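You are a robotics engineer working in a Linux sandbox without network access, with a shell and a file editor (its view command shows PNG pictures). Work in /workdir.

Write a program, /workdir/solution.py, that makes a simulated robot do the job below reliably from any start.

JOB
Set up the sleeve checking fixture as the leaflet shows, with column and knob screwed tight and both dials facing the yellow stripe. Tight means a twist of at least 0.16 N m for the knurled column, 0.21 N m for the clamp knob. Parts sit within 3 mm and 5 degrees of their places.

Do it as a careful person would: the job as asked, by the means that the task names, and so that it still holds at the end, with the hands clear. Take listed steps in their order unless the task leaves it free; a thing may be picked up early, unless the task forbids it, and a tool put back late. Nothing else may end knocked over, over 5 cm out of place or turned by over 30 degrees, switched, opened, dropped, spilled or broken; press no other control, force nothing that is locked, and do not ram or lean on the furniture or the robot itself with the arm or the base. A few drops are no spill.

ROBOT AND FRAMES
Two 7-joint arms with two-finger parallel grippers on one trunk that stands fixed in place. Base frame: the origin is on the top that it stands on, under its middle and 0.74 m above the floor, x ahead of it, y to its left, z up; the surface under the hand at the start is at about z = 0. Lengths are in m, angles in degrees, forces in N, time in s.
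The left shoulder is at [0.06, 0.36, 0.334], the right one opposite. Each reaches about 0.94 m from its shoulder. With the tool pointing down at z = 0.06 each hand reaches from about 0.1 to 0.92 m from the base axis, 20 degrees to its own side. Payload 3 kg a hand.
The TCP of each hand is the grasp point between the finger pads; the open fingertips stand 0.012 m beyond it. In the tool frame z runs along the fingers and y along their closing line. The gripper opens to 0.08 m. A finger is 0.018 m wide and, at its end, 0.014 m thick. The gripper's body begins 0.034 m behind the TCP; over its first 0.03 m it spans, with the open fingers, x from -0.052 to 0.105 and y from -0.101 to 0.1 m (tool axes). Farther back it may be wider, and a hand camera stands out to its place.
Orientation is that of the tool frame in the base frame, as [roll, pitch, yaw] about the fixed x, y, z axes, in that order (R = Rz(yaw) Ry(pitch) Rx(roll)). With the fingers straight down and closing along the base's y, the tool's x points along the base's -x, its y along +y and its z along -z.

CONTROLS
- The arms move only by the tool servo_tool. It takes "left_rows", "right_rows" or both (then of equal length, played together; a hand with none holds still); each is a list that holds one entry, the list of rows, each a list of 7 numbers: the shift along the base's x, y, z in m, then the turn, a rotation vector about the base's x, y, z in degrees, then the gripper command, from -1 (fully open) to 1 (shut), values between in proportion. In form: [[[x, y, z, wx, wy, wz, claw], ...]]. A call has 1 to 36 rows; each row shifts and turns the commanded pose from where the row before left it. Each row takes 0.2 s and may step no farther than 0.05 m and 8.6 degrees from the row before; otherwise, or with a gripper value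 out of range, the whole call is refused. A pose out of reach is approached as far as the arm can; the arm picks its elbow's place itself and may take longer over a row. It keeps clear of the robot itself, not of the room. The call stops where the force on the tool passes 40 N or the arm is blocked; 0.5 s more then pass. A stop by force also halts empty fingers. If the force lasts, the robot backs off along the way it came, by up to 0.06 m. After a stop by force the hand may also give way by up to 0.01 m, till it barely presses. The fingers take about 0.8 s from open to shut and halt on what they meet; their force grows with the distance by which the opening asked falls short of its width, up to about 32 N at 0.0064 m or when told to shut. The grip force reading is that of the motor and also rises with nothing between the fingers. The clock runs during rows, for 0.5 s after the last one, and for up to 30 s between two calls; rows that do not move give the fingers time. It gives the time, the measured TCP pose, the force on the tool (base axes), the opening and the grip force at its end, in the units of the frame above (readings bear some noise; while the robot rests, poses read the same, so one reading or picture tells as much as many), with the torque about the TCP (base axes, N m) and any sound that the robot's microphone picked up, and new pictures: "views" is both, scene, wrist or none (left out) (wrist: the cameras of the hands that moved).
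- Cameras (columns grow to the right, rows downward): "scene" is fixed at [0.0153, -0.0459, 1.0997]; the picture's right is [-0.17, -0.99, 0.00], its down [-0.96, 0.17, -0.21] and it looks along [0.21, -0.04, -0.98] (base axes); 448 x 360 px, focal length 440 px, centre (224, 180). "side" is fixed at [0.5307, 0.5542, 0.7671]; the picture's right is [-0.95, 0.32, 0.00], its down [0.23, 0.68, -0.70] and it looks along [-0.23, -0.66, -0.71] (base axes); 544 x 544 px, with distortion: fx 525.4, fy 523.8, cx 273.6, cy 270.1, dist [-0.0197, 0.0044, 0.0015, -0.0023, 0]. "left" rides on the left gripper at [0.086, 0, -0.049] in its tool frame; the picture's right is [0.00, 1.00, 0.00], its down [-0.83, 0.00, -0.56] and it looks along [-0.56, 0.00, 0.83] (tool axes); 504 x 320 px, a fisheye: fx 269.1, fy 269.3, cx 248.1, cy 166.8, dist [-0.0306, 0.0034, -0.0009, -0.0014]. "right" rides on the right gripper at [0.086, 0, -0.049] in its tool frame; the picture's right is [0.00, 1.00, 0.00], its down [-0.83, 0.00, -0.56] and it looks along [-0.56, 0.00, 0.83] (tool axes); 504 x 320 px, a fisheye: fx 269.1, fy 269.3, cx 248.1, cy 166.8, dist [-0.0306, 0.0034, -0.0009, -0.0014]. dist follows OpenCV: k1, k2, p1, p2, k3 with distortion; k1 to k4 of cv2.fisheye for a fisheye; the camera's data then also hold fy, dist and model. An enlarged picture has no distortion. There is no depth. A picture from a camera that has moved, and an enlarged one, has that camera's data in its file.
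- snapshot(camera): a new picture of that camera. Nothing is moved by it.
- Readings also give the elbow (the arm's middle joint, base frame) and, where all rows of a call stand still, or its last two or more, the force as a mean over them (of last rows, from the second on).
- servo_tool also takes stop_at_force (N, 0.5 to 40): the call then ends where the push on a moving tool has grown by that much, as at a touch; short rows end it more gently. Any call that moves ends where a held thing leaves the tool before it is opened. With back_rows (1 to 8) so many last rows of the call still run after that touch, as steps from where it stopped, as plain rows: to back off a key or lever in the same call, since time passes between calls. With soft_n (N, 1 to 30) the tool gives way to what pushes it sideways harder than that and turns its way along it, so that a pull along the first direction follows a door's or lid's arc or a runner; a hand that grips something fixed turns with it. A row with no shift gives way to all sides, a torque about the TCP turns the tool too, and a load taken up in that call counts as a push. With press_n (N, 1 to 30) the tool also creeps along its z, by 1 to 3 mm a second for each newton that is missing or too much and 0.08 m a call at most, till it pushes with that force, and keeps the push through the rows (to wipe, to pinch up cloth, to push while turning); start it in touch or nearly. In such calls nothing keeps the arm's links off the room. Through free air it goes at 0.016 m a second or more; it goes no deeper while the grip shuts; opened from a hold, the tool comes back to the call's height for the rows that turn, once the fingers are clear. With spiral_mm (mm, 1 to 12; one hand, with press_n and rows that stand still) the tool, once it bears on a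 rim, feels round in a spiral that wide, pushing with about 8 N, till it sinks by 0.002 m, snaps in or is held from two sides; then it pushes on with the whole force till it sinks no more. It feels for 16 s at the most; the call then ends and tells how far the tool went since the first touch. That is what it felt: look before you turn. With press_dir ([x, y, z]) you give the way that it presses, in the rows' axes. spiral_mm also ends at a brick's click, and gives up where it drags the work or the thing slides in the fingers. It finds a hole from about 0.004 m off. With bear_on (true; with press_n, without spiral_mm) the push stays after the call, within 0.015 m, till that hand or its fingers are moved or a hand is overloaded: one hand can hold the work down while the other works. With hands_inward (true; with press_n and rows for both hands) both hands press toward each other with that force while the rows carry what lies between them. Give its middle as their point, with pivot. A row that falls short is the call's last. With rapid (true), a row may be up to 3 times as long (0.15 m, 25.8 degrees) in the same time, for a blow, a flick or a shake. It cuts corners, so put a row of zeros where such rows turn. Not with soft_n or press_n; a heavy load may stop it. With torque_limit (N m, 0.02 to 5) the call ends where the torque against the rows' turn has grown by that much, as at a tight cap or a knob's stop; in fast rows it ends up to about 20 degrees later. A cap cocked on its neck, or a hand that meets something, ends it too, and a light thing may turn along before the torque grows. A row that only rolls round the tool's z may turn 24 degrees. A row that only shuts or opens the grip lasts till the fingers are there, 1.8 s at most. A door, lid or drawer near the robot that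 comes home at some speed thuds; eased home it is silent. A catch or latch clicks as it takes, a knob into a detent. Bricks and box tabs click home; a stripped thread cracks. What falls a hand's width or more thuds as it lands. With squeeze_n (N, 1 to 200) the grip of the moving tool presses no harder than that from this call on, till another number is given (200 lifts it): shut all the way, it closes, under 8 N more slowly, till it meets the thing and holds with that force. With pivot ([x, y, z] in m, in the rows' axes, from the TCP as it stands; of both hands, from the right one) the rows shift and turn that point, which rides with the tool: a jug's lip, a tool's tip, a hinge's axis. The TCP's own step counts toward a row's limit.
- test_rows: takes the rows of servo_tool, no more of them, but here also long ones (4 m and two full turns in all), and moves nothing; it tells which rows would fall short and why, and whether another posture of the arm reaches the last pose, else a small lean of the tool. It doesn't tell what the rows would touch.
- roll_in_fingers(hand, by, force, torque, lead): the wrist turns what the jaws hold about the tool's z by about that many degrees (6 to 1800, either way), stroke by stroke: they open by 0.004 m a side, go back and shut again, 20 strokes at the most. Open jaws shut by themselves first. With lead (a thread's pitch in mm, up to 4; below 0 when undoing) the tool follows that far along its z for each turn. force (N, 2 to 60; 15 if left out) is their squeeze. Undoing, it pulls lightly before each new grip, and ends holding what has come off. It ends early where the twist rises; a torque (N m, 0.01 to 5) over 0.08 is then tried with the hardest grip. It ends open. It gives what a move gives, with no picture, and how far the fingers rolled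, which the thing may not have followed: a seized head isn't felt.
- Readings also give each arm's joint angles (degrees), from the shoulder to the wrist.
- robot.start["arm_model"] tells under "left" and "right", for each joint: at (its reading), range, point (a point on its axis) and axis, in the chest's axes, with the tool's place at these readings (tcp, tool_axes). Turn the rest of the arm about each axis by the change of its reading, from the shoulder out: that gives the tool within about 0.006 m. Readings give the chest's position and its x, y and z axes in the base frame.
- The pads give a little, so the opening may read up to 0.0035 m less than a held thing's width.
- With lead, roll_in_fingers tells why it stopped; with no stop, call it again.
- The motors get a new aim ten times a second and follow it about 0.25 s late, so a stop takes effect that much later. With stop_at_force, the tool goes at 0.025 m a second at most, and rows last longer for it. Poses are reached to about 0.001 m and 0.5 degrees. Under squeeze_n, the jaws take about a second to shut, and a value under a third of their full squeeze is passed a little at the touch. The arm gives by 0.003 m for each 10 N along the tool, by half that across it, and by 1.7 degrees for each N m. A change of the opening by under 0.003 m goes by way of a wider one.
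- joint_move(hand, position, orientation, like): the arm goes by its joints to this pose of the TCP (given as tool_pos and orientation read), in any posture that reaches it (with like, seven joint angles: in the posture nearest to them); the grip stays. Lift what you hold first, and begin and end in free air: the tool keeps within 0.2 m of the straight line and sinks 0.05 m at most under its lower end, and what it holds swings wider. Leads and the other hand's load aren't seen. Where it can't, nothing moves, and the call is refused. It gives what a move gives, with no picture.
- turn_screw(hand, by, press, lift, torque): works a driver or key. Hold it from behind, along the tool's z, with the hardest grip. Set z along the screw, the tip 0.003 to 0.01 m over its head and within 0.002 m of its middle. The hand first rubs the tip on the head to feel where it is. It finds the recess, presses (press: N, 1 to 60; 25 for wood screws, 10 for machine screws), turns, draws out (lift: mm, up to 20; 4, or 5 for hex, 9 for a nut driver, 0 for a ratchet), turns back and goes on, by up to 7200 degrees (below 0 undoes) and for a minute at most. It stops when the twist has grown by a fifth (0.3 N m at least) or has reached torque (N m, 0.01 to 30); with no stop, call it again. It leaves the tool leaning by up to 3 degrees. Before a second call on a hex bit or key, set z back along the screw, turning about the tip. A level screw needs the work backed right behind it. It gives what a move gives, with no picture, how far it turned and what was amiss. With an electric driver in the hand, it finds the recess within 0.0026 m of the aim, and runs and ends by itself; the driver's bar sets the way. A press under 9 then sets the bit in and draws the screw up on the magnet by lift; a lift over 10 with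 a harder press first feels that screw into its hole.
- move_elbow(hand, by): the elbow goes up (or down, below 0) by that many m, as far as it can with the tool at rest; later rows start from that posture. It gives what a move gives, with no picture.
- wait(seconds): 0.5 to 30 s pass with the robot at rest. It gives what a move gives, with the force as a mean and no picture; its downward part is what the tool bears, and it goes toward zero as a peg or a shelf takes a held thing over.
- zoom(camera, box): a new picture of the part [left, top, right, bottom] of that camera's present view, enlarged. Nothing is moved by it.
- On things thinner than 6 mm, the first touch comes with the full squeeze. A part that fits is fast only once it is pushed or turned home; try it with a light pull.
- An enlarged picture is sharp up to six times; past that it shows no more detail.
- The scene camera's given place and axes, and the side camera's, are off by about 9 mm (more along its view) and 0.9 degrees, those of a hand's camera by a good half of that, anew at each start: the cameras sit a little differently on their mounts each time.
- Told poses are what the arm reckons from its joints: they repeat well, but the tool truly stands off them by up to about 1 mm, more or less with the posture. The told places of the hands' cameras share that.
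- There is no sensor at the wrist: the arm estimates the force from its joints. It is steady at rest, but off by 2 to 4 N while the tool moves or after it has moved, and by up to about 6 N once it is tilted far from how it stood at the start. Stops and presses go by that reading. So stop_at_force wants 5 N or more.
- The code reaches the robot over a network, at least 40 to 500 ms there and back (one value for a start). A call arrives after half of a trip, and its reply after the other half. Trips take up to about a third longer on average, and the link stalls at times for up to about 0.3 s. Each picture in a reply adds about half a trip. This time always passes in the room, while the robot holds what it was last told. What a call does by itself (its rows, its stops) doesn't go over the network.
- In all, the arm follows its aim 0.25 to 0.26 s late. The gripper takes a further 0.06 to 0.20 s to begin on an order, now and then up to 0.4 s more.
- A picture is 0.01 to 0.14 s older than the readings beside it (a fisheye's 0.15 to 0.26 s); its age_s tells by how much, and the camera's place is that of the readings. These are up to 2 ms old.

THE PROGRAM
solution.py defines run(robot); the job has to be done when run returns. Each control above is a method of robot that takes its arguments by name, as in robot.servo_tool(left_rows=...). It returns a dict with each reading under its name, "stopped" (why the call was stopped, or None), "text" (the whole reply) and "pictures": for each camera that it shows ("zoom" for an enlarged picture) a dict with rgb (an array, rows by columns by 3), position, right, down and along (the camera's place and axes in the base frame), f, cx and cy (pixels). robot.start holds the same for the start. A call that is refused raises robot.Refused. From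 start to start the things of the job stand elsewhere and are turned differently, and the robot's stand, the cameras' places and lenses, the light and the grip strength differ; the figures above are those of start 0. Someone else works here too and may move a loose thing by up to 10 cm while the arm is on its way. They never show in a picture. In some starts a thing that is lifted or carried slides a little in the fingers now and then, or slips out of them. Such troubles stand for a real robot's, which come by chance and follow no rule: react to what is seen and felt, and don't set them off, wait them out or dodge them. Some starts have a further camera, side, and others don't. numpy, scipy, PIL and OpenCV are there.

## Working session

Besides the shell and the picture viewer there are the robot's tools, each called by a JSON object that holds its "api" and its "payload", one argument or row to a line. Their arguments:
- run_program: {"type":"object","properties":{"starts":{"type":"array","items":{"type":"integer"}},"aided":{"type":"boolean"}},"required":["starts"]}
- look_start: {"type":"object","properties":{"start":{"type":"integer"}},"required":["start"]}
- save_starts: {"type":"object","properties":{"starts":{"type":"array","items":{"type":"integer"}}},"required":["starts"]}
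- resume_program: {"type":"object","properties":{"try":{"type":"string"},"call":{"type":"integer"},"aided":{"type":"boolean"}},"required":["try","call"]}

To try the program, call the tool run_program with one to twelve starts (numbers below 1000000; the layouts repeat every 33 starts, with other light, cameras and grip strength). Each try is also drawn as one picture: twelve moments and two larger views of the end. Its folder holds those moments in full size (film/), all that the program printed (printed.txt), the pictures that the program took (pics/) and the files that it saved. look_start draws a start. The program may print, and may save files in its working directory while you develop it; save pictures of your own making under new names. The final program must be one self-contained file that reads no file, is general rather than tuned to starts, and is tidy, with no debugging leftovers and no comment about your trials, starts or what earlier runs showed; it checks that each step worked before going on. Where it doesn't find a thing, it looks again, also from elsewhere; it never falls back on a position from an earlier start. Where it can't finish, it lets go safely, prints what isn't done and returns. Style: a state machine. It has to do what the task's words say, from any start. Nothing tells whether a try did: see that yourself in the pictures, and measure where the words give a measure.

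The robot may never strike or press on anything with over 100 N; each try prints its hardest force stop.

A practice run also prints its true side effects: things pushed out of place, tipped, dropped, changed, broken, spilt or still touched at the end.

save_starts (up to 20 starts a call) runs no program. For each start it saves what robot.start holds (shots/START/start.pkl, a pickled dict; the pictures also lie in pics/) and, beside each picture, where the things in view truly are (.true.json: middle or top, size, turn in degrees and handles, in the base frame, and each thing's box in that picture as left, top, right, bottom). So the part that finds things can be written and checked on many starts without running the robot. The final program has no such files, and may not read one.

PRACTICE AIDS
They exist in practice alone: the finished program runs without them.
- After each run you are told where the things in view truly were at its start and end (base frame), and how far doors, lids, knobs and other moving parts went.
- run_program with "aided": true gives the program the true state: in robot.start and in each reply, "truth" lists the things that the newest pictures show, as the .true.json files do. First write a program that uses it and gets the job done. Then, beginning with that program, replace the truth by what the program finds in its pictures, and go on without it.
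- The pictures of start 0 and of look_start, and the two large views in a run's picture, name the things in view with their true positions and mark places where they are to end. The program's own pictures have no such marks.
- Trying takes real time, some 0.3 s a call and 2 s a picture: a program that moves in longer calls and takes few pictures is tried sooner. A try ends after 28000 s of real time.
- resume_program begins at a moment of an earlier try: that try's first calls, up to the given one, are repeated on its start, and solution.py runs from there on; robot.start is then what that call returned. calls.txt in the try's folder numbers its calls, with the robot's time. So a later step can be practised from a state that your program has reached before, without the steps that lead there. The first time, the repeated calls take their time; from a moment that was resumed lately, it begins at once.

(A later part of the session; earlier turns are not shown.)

```bash
cd /workdir && cat src/f_hand.py src/g_cell.py
```

```text
# ---------------------------------------------------------------- moving a hand

TRAVEL_MARGIN = 0.02
OWN_STAND_MARGIN, OTHER_STAND_MARGIN = 20.5 * MM, 27 * MM
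AIM_BELOW_AXIS = 10
HAND_CORNERS = np.vstack([solid.skin(25 * MM) for solid in PALM + fingers(FULL_OPENING / 2)])


class Setback(Exception):
    """A move did not go as planned; the job takes stock and tries again."""


class Slip(Setback):
    def __init__(self, thing, place):
        super().__init__(f"the {thing.kind} slipped out of the fingers")
        self.thing, self.place = thing, place


def loaded_hand(shape, hold):
    """Balls that cover the hand and a part that it holds."""
    return np.vstack([HAND_BALLS, np.column_stack([apply(hold, shape.balls[:, :3]), shape.balls[:, 3]])])


class Hand:
    """One arm with its gripper and camera."""

    def __init__(self, name, robot, readings):
        self.name, self.robot, self.readings = name, robot, readings
        self.arm = Arm(readings["arm_model"][name], np.array(readings["chest position"]))
        camera = robot.start["pictures"][name]
        self.calibration, self.drift = Calibration(), np.zeros(3)
        self.mount = pose(CAMERA_ON_TOOL, self.tool[:3, :3].T @ camera_pose(camera)[:3, :3])
        self.lens = camera["f"], np.array([camera["cx"], camera["cy"]]), np.array(camera["rgb"].shape[1::-1])
        self.asked_opening = self.opening
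        self.held, self.hold, self.held_width = None, None, 0.0
        self.stand, self.other_stand = self.arm.stand(), []
        self.shunned = []
        self.random = np.random.default_rng(0)

    def reading(self, name):
        return self.readings[f"{self.name}_{name}"]

    @property
    def tool(self):
        rotation = Rotation.from_euler("xyz", self.reading("orientation"), degrees=True)
        return pose(self.reading("tool_pos") + self.calibration.offset + self.drift, rotation.as_matrix())

    @property
    def posture(self):
        return np.radians(self.reading("joint angles"))

    @property
    def opening(self):
        return self.reading("finger_gap")

    def solids(self):
        return self.arm.links(self.posture) + [solid.moved(self.tool) for solid in PALM + fingers(self.opening)]

    def call(self, control, **arguments):
        reply = getattr(self.robot, control)(**arguments)
        self.readings.update(reply)
        if self.held and ("left the tool" in (reply["stopped"] or "") or not self.pinches(self.held_width)):
            lost, self.held = self.held, None
            raise Slip(lost, self.tool[:3, 3])
        return reply

    def play(self, steps, **options):
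        """Plays rows of shifts and turns with the opening last asked for."""
        claw = float(np.clip(1 - 2 * self.asked_opening / FULL_OPENING, -1, 1))
        rows = [[*map(float, step), claw] for step in steps]
        return self.call("servo_tool", **{f"{self.name}_rows": [rows]}, **options)

    def slide(self, goal, stride=0.03, twist=7.0, **options):
        """Moves the tool straight toward a pose; returns why it was stopped, if it was."""
        here = self.tool
        way = np.r_[goal[:3, 3] - here[:3, 3], np.degrees(rotation_vector(goal[:3, :3] @ here[:3, :3].T))]
        count = int(max(np.linalg.norm(way[:3]) / stride, np.linalg.norm(way[3:]) / twist)) + 1
        for done in range(0, count, 36):
            stopped = self.play([way / count] * min(36, count - done), **options)["stopped"]
            if stopped:
                return stopped
        return None

    def creep(self, goal, force=14):
        """Slides slowly through what should be free air."""
        stopped = self.slide(goal, stop_at_force=force)
        if stopped or not self.at(goal):
            raise Setback(f"the {self.name} hand was held up: {stopped}")

    def at(self, goal, shift=3 * MM, degrees=2.5):
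        miss = inverse(goal) @ self.tool
        return np.linalg.norm(miss[:3, 3]) < shift and np.linalg.norm(rotation_vector(miss[:3, :3])) < np.radians(degrees)

    def set_opening(self, opening, **options):
        self.asked_opening = opening
        self.play([np.zeros(6)], **options)

    def pinches(self, width):
        return self.opening > 0.85 * width - 1.5 * MM

    def twists(self, count):
        """Turns the tool clockwise by small steps; returns the twist on it at rest after each."""
        return [self.play([np.r_[0, 0, 0, 0, 0, -2]])[f"{self.name}_wrist_torque"][2] for _ in range(count)]

    def tighten(self):
        """Grips what stands between the open fingers and turns it on as hard as they can; returns the twist it bore."""
        opening, lacking = self.opening, 110 - self.arm.roll_left(self.posture)
        if lacking > 0:
            self.slide(self.tool @ pose(rotation=turn(Z, -lacking)), twist=20)
        self.set_opening(0.0, squeeze_n=200)
        self.play([np.r_[0, 0, 0, 0, 0, -4]] * 12)
        loaded = self.twists(14)
        self.set_opening(opening)
        idle = self.twists(8)
        log('    tighten', round(np.mean(sorted(loaded)[-6:]) - np.mean(idle), 2), loaded, idle)  #dev
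        return np.mean(sorted(loaded)[-6:]) - np.mean(idle)

    def swing(self, q):
        """Goes to a posture by the joints or, if that is refused and the way is short, by the tool. Else False."""
        goal = self.arm.chain(q[None])[2][0]
        orientation = Rotation.from_matrix(goal[:3, :3]).as_euler("xyz", degrees=True)
        try:
            stopped = self.call("joint_move", hand=self.name, position=goal[:3, 3].tolist(),
                                orientation=orientation.tolist(), like=np.degrees(q).tolist())["stopped"]
        except self.robot.Refused:
            if np.abs(q - self.posture).max() > 0.4:
                return False
            stopped = self.slide(goal, stop_at_force=20)
        if stopped or not self.at(goal, 10 * MM, 5):
            raise Setback(f"the {self.name} arm did not arrive: {stopped}")
        return True

    def carried_balls(self):
        return HAND_BALLS if self.held is None else loaded_hand(self.held.shape, self.hold)

    def room_by_stands(self, points):
        """How much nearer to the arms' stands the robot would let these points of the hand come, up to 10 mm."""
        return np.minimum(clearance(self.stand, points, OWN_STAND_MARGIN, 10 * MM),
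                          clearance(self.other_stand, points, OTHER_STAND_MARGIN, 10 * MM))

    def reluctance(self, tools):
        """A cost for tool poses close to the arms' stands, or like one at which something went wrong."""
        gaps = self.room_by_stands(apply_all(tools, HAND_CORNERS))
        failures = np.zeros(len(tools))
        for T in self.shunned:
            alike = np.einsum("nij,ij->n", tools[:, :3, :3], T[:3, :3]) > 1 + 2 * np.cos(np.radians(20))
            failures += alike & (np.linalg.norm(tools[:, :3, 3] - T[:3, 3], axis=1) < 0.02)
        return np.where((gaps > 0) & (failures < 2), 500 * (10 * MM - gaps) + 6 * failures, np.inf)

    def follow(self, route):
        """Goes through the postures in legs so short that the tool keeps near a straight line."""
        along = np.linspace(0, 1, 9)[:, None]
        ahead = list(route)
        for _ in range(60):
            start = self.posture
            path = self.arm.chain(start + along * (ahead[0] - start))[2][:, :3, 3]
            off_line = np.linalg.norm(path - (path[0] + along * (path[-1] - path[0])), axis=1).max()
            straight = off_line < 0.12 and path[:, 2].min() > path[[0, -1], 2].min() - 0.03
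            ahead = ahead[1:] if straight and self.swing(ahead[0]) else [(start + ahead[0]) / 2, *ahead]
            if not ahead:
                return
        raise Setback(f"the {self.name} arm finds no way")

    def viewing_pose(self, target, span, yaw, elevation):
        """The tool pose from which the camera sees the target at this distance, heading and angle of dip."""
        ray = self.mount[:3, :3] @ turn(X, -AIM_BELOW_AXIS) @ Z
        rotation = turn(Z, yaw) @ turn(Y, elevation - 90 + angle(ray, Z)) @ TOOL_DOWN
        return pose(target - rotation @ (span * ray + self.mount[:3, 3]), rotation)

    def picture(self, target, radius, blockers):
        """An enlarged picture of a ball round the target, once the arm has come to rest.

        The camera's told place also corrects the tool's, which drifts a little with the posture.
        """
        self.call("wait", seconds=0.5)
        f, centre, size = self.lens
        p = apply(inverse(self.tool @ self.mount @ self.calibration.mount_fix), target)
        half = np.clip(f * np.arctan(radius / np.linalg.norm(p)), 42, size.min() / 2)
        middle = np.clip(centre + f * np.radians(angle(p, Z)) * unit(p[:2]), half, size - half)
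        reply = self.robot.zoom(camera=self.name, box=np.rint([*middle - half, *middle + half]).astype(int).tolist())
        picture = Picture(reply["pictures"]["zoom"], self.calibration, blockers)
        self.drift += picture.told[:3, 3] + self.calibration.offset - apply(self.tool, CAMERA_ON_TOOL)
        return picture


class Wayfinder:
    """Looks for a free way between two postures by growing branches from both. Near them it may be tight."""

    def __init__(self, hand, start, goal, solids, carried):
        self.hand, self.solids, self.carried = hand, solids, carried
        self.ends = np.array([start, goal])
        self.at_ends = self.room(self.ends) - 5 * MM

    def room(self, q):
        return clearance(self.solids, *self.hand.arm.balls(q, self.carried))

    def advance(self, one, other):
        """Where the straight way from one posture to the other has to end, and whether that is at the other."""
        q = np.linspace(one, other, int(np.abs(other - one).max() / 0.07) + 3)
        near_ends = (self.at_ends + 0.035 * np.linalg.norm(q[:, None] - self.ends, axis=2)).min(axis=1)
        blocked = np.flatnonzero(self.room(q) < np.minimum(near_ends, TRAVEL_MARGIN))
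        return (q[max(blocked[0] - 2, 0)], False) if len(blocked) else (other, True)

    def vias(self, scatter, count=160):
        """Free postures beside and above the direct way, with the tool pointing down; the shortest detours first."""
        arm, random, (start, goal) = self.hand.arm, self.hand.random, self.ends
        q = start + np.clip(random.uniform(-0.2, 1.2, (count, 1)), 0, 1) * (goal - start)
        tools = arm.chain(q)[2]
        tools[:, :3, 3] += (random.uniform(0.1, scatter, (count, 1))
                            * random.normal([0.03, 0, 0.15], [0.12, 0.12, 0.06], (count, 3)))
        q = arm.solve(tools, q + random.normal(0, 0.5 * (scatter - 1), q.shape), 12)[0]
        q = q[(self.room(q) > TRAVEL_MARGIN) & (arm.chain(q)[2][:, 2, 2] < 0.1)]
        return q[np.argsort(np.linalg.norm(q - start, axis=1) + np.linalg.norm(q - goal, axis=1))]

    def extend(self, branches, via):
        """Grows a branch toward a posture; returns it if it gets there."""
        nearest = min(branches, key=lambda branch: distance(branch[-1], via))
        for branch in [branches[0]] + [nearest] * (nearest is not branches[0]):
            end, arrived = self.advance(branch[-1], via)
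            if arrived or (branch is nearest and distance(end, branch[-1]) > 0.25):
                branches.append([*branch, end])
            if arrived:
                return branches[-1]
        return None

    def route(self):
        """The postures to go through after the start, or None."""
        start, goal = self.ends
        if self.advance(start, goal)[1]:
            return [goal]
        trees = [[start]], [[goal]]
        for via in itertools.chain.from_iterable(map(self.vias, (1, 1.3, 1.6, 2))):
            out, home = (self.extend(branches, via) for branches in trees)
            if out and home:
                return self.shortened(out + home[-2::-1])
        return None

    def shortened(self, way):
        ahead = next((k for k in range(len(way) - 1, 1, -1) if self.advance(way[0], way[k])[1]), 1)
        return [way[ahead], *self.shortened(way[ahead:])] if len(way) > 1 else []


# ---------------------------------------------------------------- the work cell

TABLE = box((-300, 1200), (-1000, 1000), (-100, 0))
CAMERA_POLE = [cylinder(55, (0, 110), (-10, 0)), box((-70, 60), (-35, 35), (60, 110)), cylinder(30, (0, 1100), (-15, 0))]
CLUTTER = box((-300, 1200), (-1000, 1000), (-100, 105))
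UNEXPLORED = [box((0, 310), (-1000, 1000), (-400, 0)).moved(pose(0.53 * X) @ LEAFLET_SLOPE),
              box((660, 1200), (-1000, 1000), (0, 1200))]


@dataclass(eq=False)
class Thing:
    kind: str
    pose: np.ndarray
    score: float = 0.0
    fitted: bool = False
    mishaps: int = 0
    shifts: int = 0

    @property
    def shape(self):
        return SHAPES[self.kind]

    @property
    def middle(self):
        return apply(self.pose, self.shape.middle)

    @property
    def doubtful(self):
        """Whether it may not be there at all: it was faintly seen, or has often foiled the hand."""
        return not self.fitted and (self.score < FAIR_FIT or self.mishaps > 2)

    def solids(self):
        return self.shape.placed(self.pose)


@dataclass(eq=False)
class Seat:
    """A part's place on the base, in mm: how deep it goes onto what receives it, and how far it may fall home."""
    kind: str
    place: tuple
    receiver: str
    depth: float
    drop: float = 0.0
    twist: float = 0.0
    pose: np.ndarray | None = None
    filled_by: Thing | None = None
    tries: int = 0

    def height_of(self, thing):
        """How far above its home a part is that has entered this seat; infinite if it hasn't."""
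        off = thing.middle - apply(self.pose, thing.shape.middle)
        entered = (thing.kind == self.kind and np.linalg.norm(off[:2]) < 4 * MM and -3 < off[2] / MM < self.depth
                   and lean(thing.pose) < 8 and (thing.pose[2, 2] > 0 or self.kind in ("bridge", "washer")))
        return off[2] if entered else np.inf


def seats_on(base):
    """The seats in the leaflet's order."""
    stud, bushes = BASE_HOLES["stud"], (BUSH_SPACING, -BUSH_SPACING)
    seats = [*(Seat("button", (*hole, 9), "base", 13, 7.5) for hole in BASE_HOLES["rest"]),
             Seat("spigot", (*BASE_HOLES["centre"], 9), "base", 13, 4.5),
             Seat("column", (*stud, 22), "base", 14, twist=0.16),
             Seat("pillar", (*BASE_HOLES["pillar"], 9), "base", 13, 1.5),
             Seat("sleeve", (0, 0, 33), "spigot", 10, 3),
             Seat("bridge", (0, 0, 80), "column", 31, 3),
             Seat("washer", (*stud, 92), "column", 19, 9),
             Seat("knob", (*stud, 100), "column", 11, twist=0.21),
             *(Seat("bush", (0, y, 81), "bridge", 11, 4.5) for y in bushes),
             *(Seat("dial", (0, y, 64), "bush", 37, 9) for y in bushes)]
    for seat in seats:
        seat.pose = base.pose @ pose(MM * np.array(seat.place))
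    return seats


class Cell:
    """Both arms and all that is known of the table. One arm works while the other is parked."""

    def __init__(self, robot):
        readings = dict(robot.start)
        self.hands = [Hand(name, robot, readings) for name in ("left", "right")]
        self.things, self.seats, self.outline = [], [], None
        self.fixed = [TABLE, *CAMERA_POLE, *self.hands[0].stand, *self.hands[1].stand]
        for hand in self.hands:
            hand.other_stand = self.other(hand).stand
        self.parking = {hand: self.parking_posture(hand) for hand in self.hands}

    @staticmethod
    def parking_posture(hand):
        foot = hand.arm.points[0] * [1, 1, 0]
        outward = 25 * np.sign(foot[1])
        q, strain = hand.arm.postures(pose(foot + 0.33 * heading(outward) + 0.45 * Z, turn(Z, outward) @ TOOL_DOWN)[None])
        return q[0, strain.argmin()]

    def other(self, hand):
        return self.hands[hand is self.hands[0]]

    def of_kind(self, *kinds):
        return [thing for thing in self.things if thing.kind in kinds]

    def loose_parts(self):
        return [thing for thing in self.things if thing.shape.loose and not thing.fitted]

    def open_seats(self, kind):
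        return [seat for seat in self.seats if seat.kind == kind and seat.filled_by is None]

    def forget(self, thing):
        self.things = [other for other in self.things if other is not thing]

    def on_table(self, point, margin=5 * MM):
        return cv2.pointPolygonTest(self.outline, (float(point[0]), float(point[1])), True) > margin

    def solids(self, but=()):
        """The things on the table and the robot's fixed parts."""
        held = [hand.held for hand in self.hands]
        return self.fixed + [solid for thing in self.things if thing not in but and thing not in held
                             for solid in thing.solids()]

    def bounds(self):
        """The room behind the leaflet is out of bounds."""
        for leaflet in self.of_kind("leaflet"):
            return [box(((leaflet.pose[0, 3] + 0.105) / MM, 1200), (-1000, 1000), (0, 1200))]
        return UNEXPLORED

    def obstacles(self, hand, but=()):
        """All that this hand must keep off once the other one is parked."""
        other = self.other(hand)
        parked = self.parking[other]
        tool = other.arm.chain(parked[None])[2][0]
        return (self.solids(but) + self.bounds() + other.arm.links(parked)
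                + [solid.moved(tool) for solid in PALM + fingers(FULL_OPENING)])

    def is_parked(self, hand):
        return np.abs(hand.posture - self.parking[hand]).max() < 0.2

    def park(self, hand):
        if not self.is_parked(hand):
            self.go(hand, self.parking[hand], self.solids() + self.bounds() + self.other(hand).solids())

    def travel(self, hand, q):
        self.park(self.other(hand))
        self.go(hand, q, self.obstacles(hand))

    @staticmethod
    def go(hand, q, obstacles):
        route = Wayfinder(hand, hand.posture, q, obstacles + [CLUTTER], hand.carried_balls()).route()
        if route is None:
            raise Setback(f"no free way for the {hand.name} arm")
        hand.follow(route)

    def picture(self, hand, target, radius):
        picture = hand.picture(target, radius, [solid for each in self.hands for solid in each.solids()])
        self.explain(picture)
        return picture

    def explain(self, picture):
        for board in self.of_kind("pin block", "parts board"):
            picture.claim(board.shape, board.pose)

    def viewpoints(self, hand, target, span, elevations, apart_from, subject):
        """Postures from which this hand sees the target, each with its cost."""
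        choices = list(itertools.product(range(0, 360, 30), elevations))
        tools = np.array([hand.viewing_pose(target, span, yaw, elevation) for yaw, elevation in choices])
        eyes = (tools @ hand.mount)[:, :3, 3]
        costs = np.array([2.5 * elevations.index(elevation) for _, elevation in choices])
        costs += 40 * np.maximum(0, 0.08 - tools[:, 0, 3])
        for picture in apart_from:
            costs += [0.3 * max(0.0, 40 - angle(eye - target, picture.eye - target)) for eye in eyes]
        obstacles = self.obstacles(hand, but=[subject])
        spots = target + 0.012 * np.array([X, Y, -X, -Y]) + 0.004 * Z
        for solid in obstacles:
            costs += 3 * (solid.hides(spots, eyes[:, None]) & (solid.gap(spots) > 0)).sum(axis=1)
        q, strain = hand.arm.postures(tools)
        costs = costs[:, None] + strain + 0.6 * np.abs(q - hand.posture).max(axis=2) + 1.5 * self.is_parked(hand)
        q, costs = q.reshape(-1, 7), costs.ravel()
        costs[clearance(obstacles + [CLUTTER], *hand.arm.balls(q, HAND_BALLS)) < TRAVEL_MARGIN] = np.inf
        best = costs.reshape(strain.shape).argmin(axis=1) + strain.shape[1] * np.arange(len(tools))
        return [(costs[k], hand, q[k]) for k in best if np.isfinite(costs[k])]

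    def look(self, target, radius, span=0.28, elevations=(80, 62), apart_from=(), subject=None, hands=None):
        """A picture of the target from the best free viewpoint; the first elevations are preferred."""
        hands = hands or [hand for hand in self.hands if distance(target, hand.arm.points[0]) < 1.0]
        views = []
        for extra in (0, 1, 2):
            views += [(cost + 2 * extra, hand, q) for each in hands for cost, hand, q in
                      self.viewpoints(each, target, span + 0.08 * extra, elevations, apart_from, subject)]
            views.sort(key=lambda view: view[0])
            if views and views[0][0] < 6 + 2 * extra:
                break
        for _, hand, q in views[:6]:
            try:
                self.travel(hand, q)
            except Setback:
                continue
            return self.picture(hand, target, radius)
        return None

    def rise(self):
        """Takes both hands straight up, then back from the table's far edge, and parks them."""
        for hand in self.hands:
            hand.slide(shifted(hand.tool, Z * max(0.0, 0.36 - hand.tool[2, 3])))
            hand.slide(shifted(hand.tool, X * min(0.0, 0.5 - hand.tool[0, 3])))
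        for hand in sorted(self.hands, key=lambda each: distance(each.posture, self.parking[each])):
            self.park(hand)
```

```bash
cd /workdir && cat src/h_find.py src/i_survey.py
```

```text
# ---------------------------------------------------------------- finding the base, the boards and the leaflet

FOOTPRINTS = {"base": ((-58, 50), (-128, 128)), "pin block": ((-92, 92), (-95, 95)),
              "parts board": ((-122, 122), (-120, 120)), "leaflet": ((-96, 52), (-210, 210))}
MAP_CELL = 6 * MM
MAP_POINTS = np.stack(np.meshgrid(np.arange(-0.1, 0.85, MAP_CELL), np.arange(-0.85, 0.85, MAP_CELL), [0.012],
                                  indexing="ij"), axis=-1)[:, :, 0]


def cover_map(pictures):
    """The table from above: 1 where something covers the wood, -1 where it is bare, 0 where it wasn't seen."""
    covered, seen = np.zeros((2, *MAP_POINTS.shape[:2]), np.float32)
    for picture in pictures:
        shown = picture.shows(MAP_POINTS)
        bare = picture.colours[picture.index(picture.project(MAP_POINTS)[0])] == WOOD
        covered += shown * np.where(bare, -1, 1)
        seen += shown
    return covered / np.maximum(seen, 1)


def table_outline(pictures):
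    bare = cv2.morphologyEx((cover_map(pictures) < 0).astype(np.uint8), cv2.MORPH_OPEN, np.ones((4, 4), np.uint8))
    return cv2.convexHull(MAP_POINTS[bare > 0][:, :2].astype(np.float32))


def footprint_guesses(kind, cover, count=8):
    """Level poses at which the thing's footprint is covered and the wood round it is bare."""
    footprint = box(*FOOTPRINTS[kind], (-100, 100))
    ticks = np.arange(-45, 46) * MAP_CELL
    around = np.stack(np.meshgrid(ticks, ticks, [0], indexing="ij"), axis=-1)[:, :, 0]
    yaws = np.arange(0, 360, 8)
    responses = []
    for yaw in yaws:
        gap = footprint.gap(around @ turn(Z, yaw))
        within, without = (gap < 0) & (gap > -0.03), (gap >= 0) & (gap < 0.015)
        responses.append(cv2.filter2D(cover, -1, (within / within.sum() - without / without.sum()).astype(np.float32),
                                      borderType=cv2.BORDER_CONSTANT))
    best, best_yaw = np.max(responses, axis=0), yaws[np.argmax(responses, axis=0)]
    guesses = []
    for _ in range(count):
        at = np.unravel_index(best.argmax(), best.shape)
        T = pose(MAP_POINTS[at] * [1, 1, 0], turn(Z, best_yaw[at]))
        middle = footprint.pose[:3, 3]
        guesses += [T @ pose(middle, turn(Z, quarter)) @ pose(-middle) for quarter in (0, 90, 180, 270)]
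        best[np.linalg.norm(MAP_POINTS - MAP_POINTS[at], axis=-1) < 0.02] = -np.inf
    return np.array(guesses)


def showing(pictures, shape, poses, share=0.15):
    """The pictures that hold a fair part of the shape at any of these poses."""
    points = apply_all(np.array(poses), shape.points[:60])
    return [picture for picture in pictures if picture.inside(picture.project(points)[0]).mean(axis=1).max() > share]


def find_large(kind, pictures, cell, slack=2.5 * MM):
    """The base, a board or the leaflet, or None."""
    shape = SHAPES[kind]
    cover = cover_map(pictures)
    cover[clearance([solid for thing in cell.things for solid in thing.solids()],
                    MAP_POINTS[..., None, :] * [1, 1, 0.3]) < 8 * MM] = -1
    guesses = footprint_guesses(kind, cover)
    fit = Fit(shape, guesses, showing(pictures, shape, guesses, 0.25), cell.solids(), LEVEL, samples=150)
    fit.refine(12, 6, 3).keep(4, slack)
    if kind == "leaflet":
        guesses = [T @ pose(panels * LEAFLET_PANEL * MM * Y) for T in fit.poses[:2] for panels in range(-2, 3)]
        fit = Fit(shape, guesses, showing(pictures, shape, guesses, 0.1), cell.solids(), LEVEL, samples=150).refine(6)
    fit.refine(3, 1.5, 0.7).keep(1, slack)
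    return Thing(kind, fit.poses[0], 1.0) if fit.score[0] > FAINT_FIT else None


def sighting_of_base(picture, guess):
    """The picture, points of the base and the pixels at which it shows them, or None."""
    shape = SHAPES["base"]
    offsets = np.arange(-12, 13, 6) * MM
    fit = Fit(shape, [shifted(guess, [x, y, 0]) for x in offsets for y in offsets], [picture], spread=(20, 20, 10, 2, 2, 3))
    fit.refine(4, 2).keep(3)
    fit.samples = 600
    fit.refine(1, 0.4).keep(1)
    points = MM * np.array([(x, y, BASE_TOP) for x in (-45, 0, 35) for y in (-70, 0, 70)])
    return (picture, points, picture.project(apply(fit.as_seen(0)[0], points))[0]) if fit.score[0] > 0.4 else None


def calibrate(calibrations, groups, base):
    """Finds how the cameras sit and where the base stands, so that all sightings of it agree.

    The sightings of a group were made from one posture and share the arm's error there.
    """
    start = base.pose.copy()
    own_end = 3 + 9 * len(calibrations)
    likely = np.r_[np.full(3, 0.1), np.tile(np.repeat([0.008, 0.012, 0.0005], 3), len(calibrations)),
                   np.tile(np.repeat([0.0005, 0.0015], 3), len(groups))]

    def misfits(values):
        base.pose = start @ nudge(np.r_[values[:2], 0, 0, 0, values[2]])
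        for calibration, own in zip(calibrations, values[3:own_end].reshape(-1, 9)):
            calibration.mount_fix, calibration.offset = nudge(own[:6]), own[6:]
        rows = [values / likely]
        for group, error in zip(groups, values[own_end:].reshape(-1, 6)):
            for picture, points, pixels in group:
                found, depth = picture.project(apply(base.pose @ nudge(error), points))
                rows.append(((found - pixels) * depth[:, None] / picture.f).ravel() / (0.3 * MM))
        return np.concatenate(rows)

    best = least_squares(misfits, 0 * likely, loss="soft_l1", f_scale=2, x_scale=likely).x
    misfits(best)
    log('calibrated', np.abs(misfits(best)[len(likely):]).mean().round(2), (best[3:own_end] * 1e3).round(1).tolist(), (best[own_end:].reshape(-1, 6)[:, :3] * 1e3).round(1).tolist())  #dev


# ---------------------------------------------------------------- finding the loose parts

COUNTS = {"bridge": 1, "spigot": 1, "knob": 1, "sleeve": 1, "column": 1, "pillar": 1, "dial": 2, "bush": 2, "button": 3,
          "washer": 1}
GROUNDS = "base", "pin block", "parts board"
PIN_LENGTHS = {"button": 13, "spigot": 13, "pillar": 13, "bush": 11}


def leanings(*rings):
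    """Rotations that lean z by each (degrees, count) ring's angle, in count directions, and keep x level."""
    return np.array([turn(Z, 360 * k / count) @ turn(X, degrees) for degrees, count in rings for k in range(count)])


ANY_WAY = leanings((0, 1), (30, 6), (60, 8), (90, 16), (180, 1))
FACE_UP = turn(Y, 90)

# Patches of colour that betray a part: kind, classes, least and greatest half width in mm, height of their middle
BLOBS = [("button", [BRASS, GLARE], 3.5, 12, 19), ("bush", [BRASS, GLARE], 3.5, 14, 15), ("spigot", [ORANGE], 6, 26, 24),
         ("knob", [RED], 6, 24, 12), ("column", [DARK], 6, 16, 30), ("column", [DARK, PALE, GLARE], 9, 16, 30),
         ("pillar", [DARK, PALE, GLARE], 5, 12, 42)]

# Round rims that betray a part: kind, radius, the rim's pose on the part, the ways in which it may lean
RIMS = [("sleeve", 28, pose(30 * MM * Z), leanings((0, 1), (30, 6), (80, 12))),
        ("washer", 13, pose(8 * MM * Z), leanings((0, 1), (33, 8))),
        ("column", 13, pose(58 * MM * Z), leanings((0, 1))),
        ("pillar", 10, pose(71 * MM * Z), leanings((0, 1))),
        ("dial", 21.5, pose(DIAL_CENTRE * MM * Z - 9 * MM * X, FACE_UP.T),
         leanings((0, 1), (28, 8), (52, 12), (72, 18), (90, 20)))]


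def ground_under(point, cell):
    """The height of the table, board or base under a point."""
    tops = [solid.pose[2, 3] + solid.half[2] for thing in cell.of_kind(*GROUNDS)
            for solid in thing.solids() if solid.gap(np.r_[point[:2], solid.pose[2, 3]]) < 0]
    return max(tops, default=0.0)


def resting(shape, rotations, anchor, picture, pixel, cell):
    """The poses in which the shape, so turned, rests with its anchor point seen at the pixel."""
    rises = -((shape.skin - anchor) @ rotations[:, 2].T).min(axis=0)
    ground = ground_under(picture.on_level(pixel, np.median(rises) + 0.01), cell)
    return [pose(picture.on_level(pixel, rise + ground) - R @ anchor, R) for R, rise in zip(rotations, rises)]


def peaks(values, apart, least):
    """Pixels of the local maxima of a map, highest first."""
    apart = int(apart) | 1
    tops = np.argwhere((values >= cv2.dilate(values, np.ones((apart, apart), np.uint8))) & (values > least))
    return tops[np.argsort(-values[tuple(tops.T)])][:, ::-1]


def millimetre(picture):
    """About how many pixels a millimetre on the table spans."""
    return MM * picture.f / distance(picture.on_level(picture.size / 2, 0.015), picture.eye)


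def blob_sites(picture, classes, least, most, base):
    """The middles of patches of these colours and of about this half width, the base's yellow left out."""
    scale = millimetre(picture)
    mask = np.isin(picture.colours, classes).astype(np.uint8)
    behind = picture.on_level(np.column_stack([columns, rows]), 0.0)
    for patch in YELLOW_PATCHES if BRASS in classes else ():
        mask[rows, columns] &= ~patch.moved(base.pose).hides(behind, picture.eye)
    outlines = cv2.findContours(mask, cv2.RETR_CCOMP, cv2.CHAIN_APPROX_SIMPLE)[0]
    for outline in outlines:
        if cv2.contourArea(outline) < np.pi * (6 * scale) ** 2:
            cv2.drawContours(mask, [outline], -1, 1, cv2.FILLED)
    width = cv2.GaussianBlur(cv2.distanceTransform(np.pad(mask, 1), cv2.DIST_L2, 5)[1:-1, 1:-1], (0, 0), scale) / scale
    return [pixel for pixel in peaks(width, 12 * scale, least * 0.8) if width[pixel[1], pixel[0]] < most]


def rim_sites(picture, radius, height, rotations, free):
    """Pixels at which circles of this radius have their middle, each with the way that it leans."""
    scale = millimetre(picture) / 2
    points = picture.on_level(picture.edges[free], height)
    along = picture.on_level((picture.edges + picture.edge_normals[:, ::-1] * [-1, 1])[free], height) - points
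    planes = unit(np.cross(points - picture.eye, along))
    size = picture.size // 2
    votes = np.zeros((len(rotations), size[1], size[0]), np.float32)
    for layer, rotation in zip(votes, rotations):
        inward = radius * MM * unit(planes - np.outer(planes @ rotation[:, 2], rotation[:, 2]))
        pixels = picture.project(np.vstack([points + inward, points - inward]))[0]
        pixels = np.rint(pixels[picture.inside(pixels)] / 2).astype(int)
        np.add.at(layer, (pixels[:, 1], pixels[:, 0]), 1)
        blur = (0.6 + 0.04 * radius) * scale
        layer[:] = cv2.GaussianBlur(layer, (0, 0), blur) * blur ** 2 / (2 * radius * scale)
    best = votes.max(axis=0)
    return [(2 * pixel, rotations[np.argsort(-votes[:, pixel[1], pixel[0]])[:2 + len(rotations) // 3]])
            for pixel in peaks(best, 1.2 * radius * scale, 0.2)[:5]]


def bridge_guesses(picture, cell):
    count, labels, stats, _ = cv2.connectedComponentsWithStats((picture.colours == BLUE).astype(np.uint8))
    for label in np.flatnonzero(stats[:, cv2.CC_STAT_AREA] > 250 * millimetre(picture) ** 2)[1:]:
        points = picture.on_level(np.argwhere(labels == label)[::7, ::-1], 0.018)
        points = points[picture.shows(points, [solid for thing in cell.of_kind("leaflet") for solid in thing.solids()])]
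        if len(points) > 30:
            middle = points.mean(axis=0)
            along = np.linalg.svd(points - middle, full_matrices=False)[2][0]
            reach = (points - middle) @ along
            yield middle, [pose(middle + along * (end - 0.092 * np.sign(end)), axes(Z, np.cross(along, Z)) @ R)
                           @ pose(-6 * MM * Z) for end in (reach.min(), reach.max())
                           for R in (np.eye(3), turn(X, 15), turn(X, -15), turn(Y, 25), turn(Y, -25), turn(Y, 90))]


def sites(kind, picture, cell):
    """Places in a picture that may show a part of this kind, each with guesses of its pose."""
    shape = SHAPES[kind]
    taken = cell.fixed + [solid for thing in cell.things if thing.kind not in GROUNDS for solid in thing.solids()]
    if kind == "bridge":
        yield from bridge_guesses(picture, cell)
    for block, (owner, x, y, _) in itertools.product(cell.of_kind("pin block"), PIN_BLOCK_HOLES):
        stored = block.pose @ pose(MM * np.array([x, y, PIN_BLOCK_TOP - PIN_LENGTHS.get(kind, 0)]))
        fits = owner == kind or (owner, kind) == ("bush", "button")
        if fits and picture.shows(apply(stored, shape.middle)[None])[0]:
            yield apply(stored, shape.middle), [stored]
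    for seat in cell.open_seats(kind):
        if picture.shows(apply(seat.pose, shape.middle)[None])[0] and seat.tries:
            yield apply(seat.pose, shape.middle), [seat.pose, shifted(seat.pose, Z * seat.depth * MM / 2)]
    for _, classes, least, most, height in (blob for blob in BLOBS if blob[0] == kind):
        for pixel in blob_sites(picture, classes, least, most, *cell.of_kind("base")):
            place = picture.on_level(pixel, BASE_TOP * MM)
            if cell.on_table(place) and picture.shows(place[None], taken)[0]:
                yield place, resting(shape, ANY_WAY, height * MM * Z, picture, pixel, cell)
    for _, radius, rim, rotations in (rim for rim in RIMS if rim[0] == kind):
        height = 0.008 + (0.018 if kind == "dial" else rim[2, 3])
        free = picture.shows(picture.on_level(picture.edges, 0.004), taken) & ~picture.claimed[1:]
        for pixel, leans in rim_sites(picture, radius, height, rotations, free):
            guesses = resting(shape, leans @ rim[:3, :3].T, rim[:3, 3], picture, pixel, cell)
            yield picture.on_level(pixel, height), guesses + [T @ flipped(kind) for T in guesses]


def about_dial(axis, degrees):
    return pose(DIAL_CENTRE * MM * Z, turn(axis, degrees)) @ pose(-DIAL_CENTRE * MM * Z)


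def flipped(kind):
    """The turn that puts a part the other way up in the same room."""
    middle = SHAPES[kind].middle
    return about_dial(Z, 180) if kind == "dial" else pose(middle, turn(X, 180)) @ pose(-middle)


def shaken(T, shape, count=16):
    """The pose and some that lie a little off it."""
    about = pose(shape.middle)
    steps = np.random.default_rng(1).normal(size=(count, 6)) * np.repeat([0.7 * MM, 0.06], 3)
    return [T] + [T @ about @ nudge(step) @ inverse(about) for step in steps]


def best_fit(kind, guesses, pictures, blockers, samples=120):
    """The pose, near one of the guesses, that suits the pictures best, and its score."""
    shape = SHAPES[kind]
    pictures = showing(pictures, shape, guesses)[-4:]
    fit = Fit(shape, guesses, pictures, blockers, samples=60).refine(4, 2).keep(4)
    if kind == "dial" and fit.score[0] > 0.12:
        spins = [T @ about_dial(X, degrees) for T in fit.poses for degrees in range(0, 360, 10)]
        fit = Fit(shape, spins, pictures, blockers, samples=90).refine(2).keep(4)
    if fit.score[0] > 0.22:
        guesses = [*fit.poses[1:], *shaken(fit.poses[0], shape)]
        guesses += [fit.poses[0] @ flipped(kind), *(fit.poses[0] @ pose(k * 6 * MM * X) for k in (-2, -1, 1, 2))]
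        fit = Fit(shape, guesses, pictures, blockers, samples=samples).refine(1.5, 0.7).keep(1)
    return fit.poses[0], fit.score[0]


def settled(thing, pictures, cell):
    """A pose that stands flat on what is under it, if the pictures bear that out; else the pose as it is."""
    shape, T = thing.shape, thing.pose
    up = min(((X, -X) if thing.kind == "dial" else (Z, -Z)), key=lambda axis: angle(T[:3, :3] @ axis, Z))
    if angle(T[:3, :3] @ up, Z) > 14:
        return T
    rotation = aligning(T[:3, :3] @ up, Z) @ T[:3, :3]
    ground = ground_under(thing.middle, cell)
    height = -((shape.skin - shape.middle) @ rotation[2]).min()
    levels = {ground, ground - PIN_LENGTHS.get(thing.kind, 0) * MM}
    guesses = [pose(np.r_[thing.middle[:2], level + height] - rotation @ shape.middle, rotation)
               for level in levels if abs(level + height - thing.middle[2]) < 7 * MM and level >= 0]
    if not guesses:
        return T
    pictures, blockers = showing(pictures, shape, guesses)[-4:], cell.solids(but=[thing])
    flat = Fit(shape, guesses, pictures, blockers, LEVEL, samples=200).refine(2, 1, 0.5).keep(1)
    loose = Fit(shape, [T], pictures, blockers, samples=200).refine(1, 0.5).keep(1)
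    return flat.poses[0] if flat.score[0] > 0.93 * loose.score[0] - 0.01 else T


def overlaps(thing, cell):
    """Whether the thing would share its room with another thing or the robot."""
    entered = any(np.isfinite(seat.height_of(thing)) for seat in cell.open_seats(thing.kind))
    others = [other for other in cell.of_kind("leaflet", *COUNTS) if other is not thing and not (entered and other.fitted)
              and (other.kind == thing.kind or other.score > min(FAIR_FIT, thing.score))]
    sunk = clearance([solid for other in others for solid in other.solids()],
                     apply(thing.pose, thing.shape.skin)[:, None]) < -2 * MM
    grounds = cell.fixed + [solid for ground in cell.of_kind(*GROUNDS) for solid in ground.solids()]
    return (sunk.mean() > 0.06 or clearance(grounds, thing.middle[None]) < -7 * MM
            or any(distance(thing.middle, other.middle) < 7 * MM for other in others))


def candidates(kind, pictures, cell):
    """Things of this kind that the pictures may show, the clearest first."""
    found, tried = [], []
    for picture in pictures:
        for place, guesses in sites(kind, picture, cell):
            if cell.on_table(place) and all(distance(place, other) > (0.004 if score < CLEAR_FIT else 0.012)
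                                            for other, score in tried):
                thing = Thing(kind, *best_fit(kind, guesses, pictures, cell.solids()))
                tried.append((place, thing.score))
                if thing.score > FAINT_FIT:
                    found.append(thing)
    return sorted(found, key=lambda thing: -thing.score)


# ---------------------------------------------------------------- looking over the table

def sweep_spots(round_number):
    """Spots that cover the table row by row; each round takes other ones."""
    xs, ys = ((0.13, 0.33, 0.53), np.linspace(0.6, -0.6, 7)) if round_number % 2 == 0 else (
        (0.05, 0.23, 0.43, 0.6), np.linspace(-0.7, 0.7, 8))
    return [np.array([x, y, 0.01]) for row, y in enumerate(ys) for x in xs[::1 - 2 * (row % 2)]]


def overview(cell, spot, round_number=0):
    return cell.look(spot, 0.145, 0.42 - 0.04 * min(round_number, 2), ((86, 70, 55), (68, 82, 55))[round_number > 0])


def base_sightings(cell, hand, base):
    """Groups of sightings of the base: one with only the wrist turning between them, the others single."""
    top = apply(base.pose, BASE_TOP * MM * Z)
    q, strain = hand.arm.postures(pose(top + 0.13 * Z, TOOL_DOWN) @ SPINS[::4])
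    rolled, singles = [], []
    for roll in np.linspace(hand.arm.low[6] + 0.5, hand.arm.high[6] - 0.5, 4):
        with suppress(Setback):
            cell.travel(hand, np.r_[q.reshape(-1, 7)[strain.argmin(), :6], roll])
            rolled.append(cell.picture(hand, top, 0.1))
    for span, elevations in ((0.25, (86, 75)), (0.4, (55, 65)), (0.3, (35, 45))):
        singles.append(cell.look(top, 0.11, span, elevations, list(filter(None, singles)), base, [hand]))
    groups = [[sighting_of_base(picture, base.pose) for picture in group if picture]
              for group in (rolled, *zip(singles))]
    return [list(filter(None, group)) for group in groups]


def find_furnishings(cell, pictures):
    """Adds the boards and the leaflet that the pictures show and that aren't known yet."""
    for kind in ("parts board", "pin block", "leaflet"):
        if not cell.of_kind(kind):
            cell.things += filter(None, [find_large(kind, pictures, cell, 5 * MM)])
    for picture in pictures:
        cell.explain(picture)


def guesses_from(picture, thing, cell):
    """Poses near the thing's believed place that one picture suggests, at several distances from the camera."""
    for place, poses in sites(thing.kind, picture, cell):
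        if distance(place[:2], thing.middle[:2]) < max(thing.shape.radius, 0.025):
            T = best_fit(thing.kind, poses, [picture], cell.solids())[0]
            ray = unit(apply(T, thing.shape.middle) - picture.eye)
            yield from (*poses, *(shifted(T, depth * MM * ray) for depth in range(-15, 16, 5)))


def examine(cell, thing):
    """Looks at a part from close by and from two sides or more. It is kept, in its true pose, only if it is there."""
    shape, pictures, best = thing.shape, [], (thing.pose, 0.0, [])
    guesses = [*shaken(thing.pose, shape, 6), thing.pose @ flipped(thing.kind)]
    before = thing.middle  #dev
    cell.forget(thing)
    while len(pictures) < 4 and (not best[2] or 0.8 * FAINT_FIT < best[1] < FAIR_FIT):
        picture = cell.look(thing.middle, shape.radius + 0.035, 0.25 + shape.radius / 2, (56, 70, 45, 84), pictures)
        if picture is None:
            break
        guesses += guesses_from(picture, thing, cell)
        for pair in ((other, picture) for other in pictures if distance(other.eye, picture.eye) > 0.05):
            best = max(best, (*best_fit(thing.kind, guesses, pair, cell.solids(), 250), pair), key=lambda fit: fit[1])
        pictures.append(picture)
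    thing.pose, thing.score, pair = best
    log('  examine', thing.kind, round(thing.score, 2), before.round(3), '->', thing.middle.round(4), 'tilt', round(angle(thing.pose[:3, 2], Z)), [p.n for p in pictures], [p.n for p in pair], overlaps(thing, cell), TRUTH(thing))  #dev
    if thing.score < GOOD_FIT or overlaps(thing, cell):
        return False
    thing.pose = settled(thing, pair, cell)
    cell.things.append(thing)
    for other in sorted(cell.of_kind(thing.kind), key=lambda each: each.score)[:-COUNTS[thing.kind]]:
        if other.doubtful and other is not thing:
            cell.forget(other)
    return True


def missing_kinds(cell):
    return [kind for kind, count in COUNTS.items() if sum(not thing.doubtful for thing in cell.of_kind(kind)) < count]


def find_parts(cell, pictures, kinds):
    """Adds the missing parts that the pictures show and a close look bears out."""
    doubted = []
    for thing in sorted((each for kind in kinds for each in candidates(kind, pictures, cell)),
                        key=lambda each: -each.score):
        if thing.kind not in missing_kinds(cell) or overlaps(thing, cell):
            continue
        log(' candidate', thing.kind, round(thing.score, 2), thing.middle.round(3), TRUTH(thing))  #dev
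        like = [place for kind, place in doubted if kind == thing.kind]
        if len(like) < 4 and all(distance(place, thing.middle) > 0.02 for place in like):
            place = thing.middle
            if not examine(cell, thing):
                doubted.append((thing.kind, place))


def survey(cell):
    """Finds the base, tunes both cameras on it, and finds all else that lies in plain view."""
    pictures = []
    for round_number in range(2):
        pictures += filter(None, (overview(cell, spot, round_number) for spot in sweep_spots(round_number)))
        for hand in cell.hands:
            hand.calibration.learn_wood([picture for picture in pictures if picture.calibration is hand.calibration])
        base = find_large("base", pictures, cell, 20 * MM)
        if base:
            break
    else:
        raise Setback("the fixture's base was not found")
    cell.things = [base]
    groups = [group for hand in sorted(cell.hands, key=cell.is_parked) for group in base_sightings(cell, hand, base)]
    log('sightings', [len(g) for g in groups])  #dev
    calibrate([hand.calibration for hand in cell.hands], groups, base)
    cell.seats, cell.outline = seats_on(base), table_outline(pictures)
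    find_furnishings(cell, pictures)
    log('large', [(t.kind, t.pose[:3, 3].round(4).tolist()) for t in cell.things])  #dev
    find_parts(cell, pictures, COUNTS)
    for kind in missing_kinds(cell):
        search(cell, kind, None, 1)
    return base


def search(cell, kind, near, rounds=3):
    """Looks for the missing parts of a kind, first round this place or their board and then all over the table."""
    for board in cell.of_kind("pin block" if kind in PIN_LENGTHS else "parts board")[:near is None]:
        near = board.middle
    for round_number in range(1, rounds + 1):
        spots = sweep_spots(round_number)
        if near is not None:
            near = near * [1, 1, 0] + 0.01 * Z
            spots = [near] + sorted(spots, key=lambda spot: distance(spot, near))
        for spot in spots:
            if kind not in missing_kinds(cell):
                return
            pictures = [overview(cell, spot, round_number)] if cell.on_table(spot, -0.08) else []
            if any(pictures):
                find_furnishings(cell, pictures)
                find_parts(cell, pictures, missing_kinds(cell))
```

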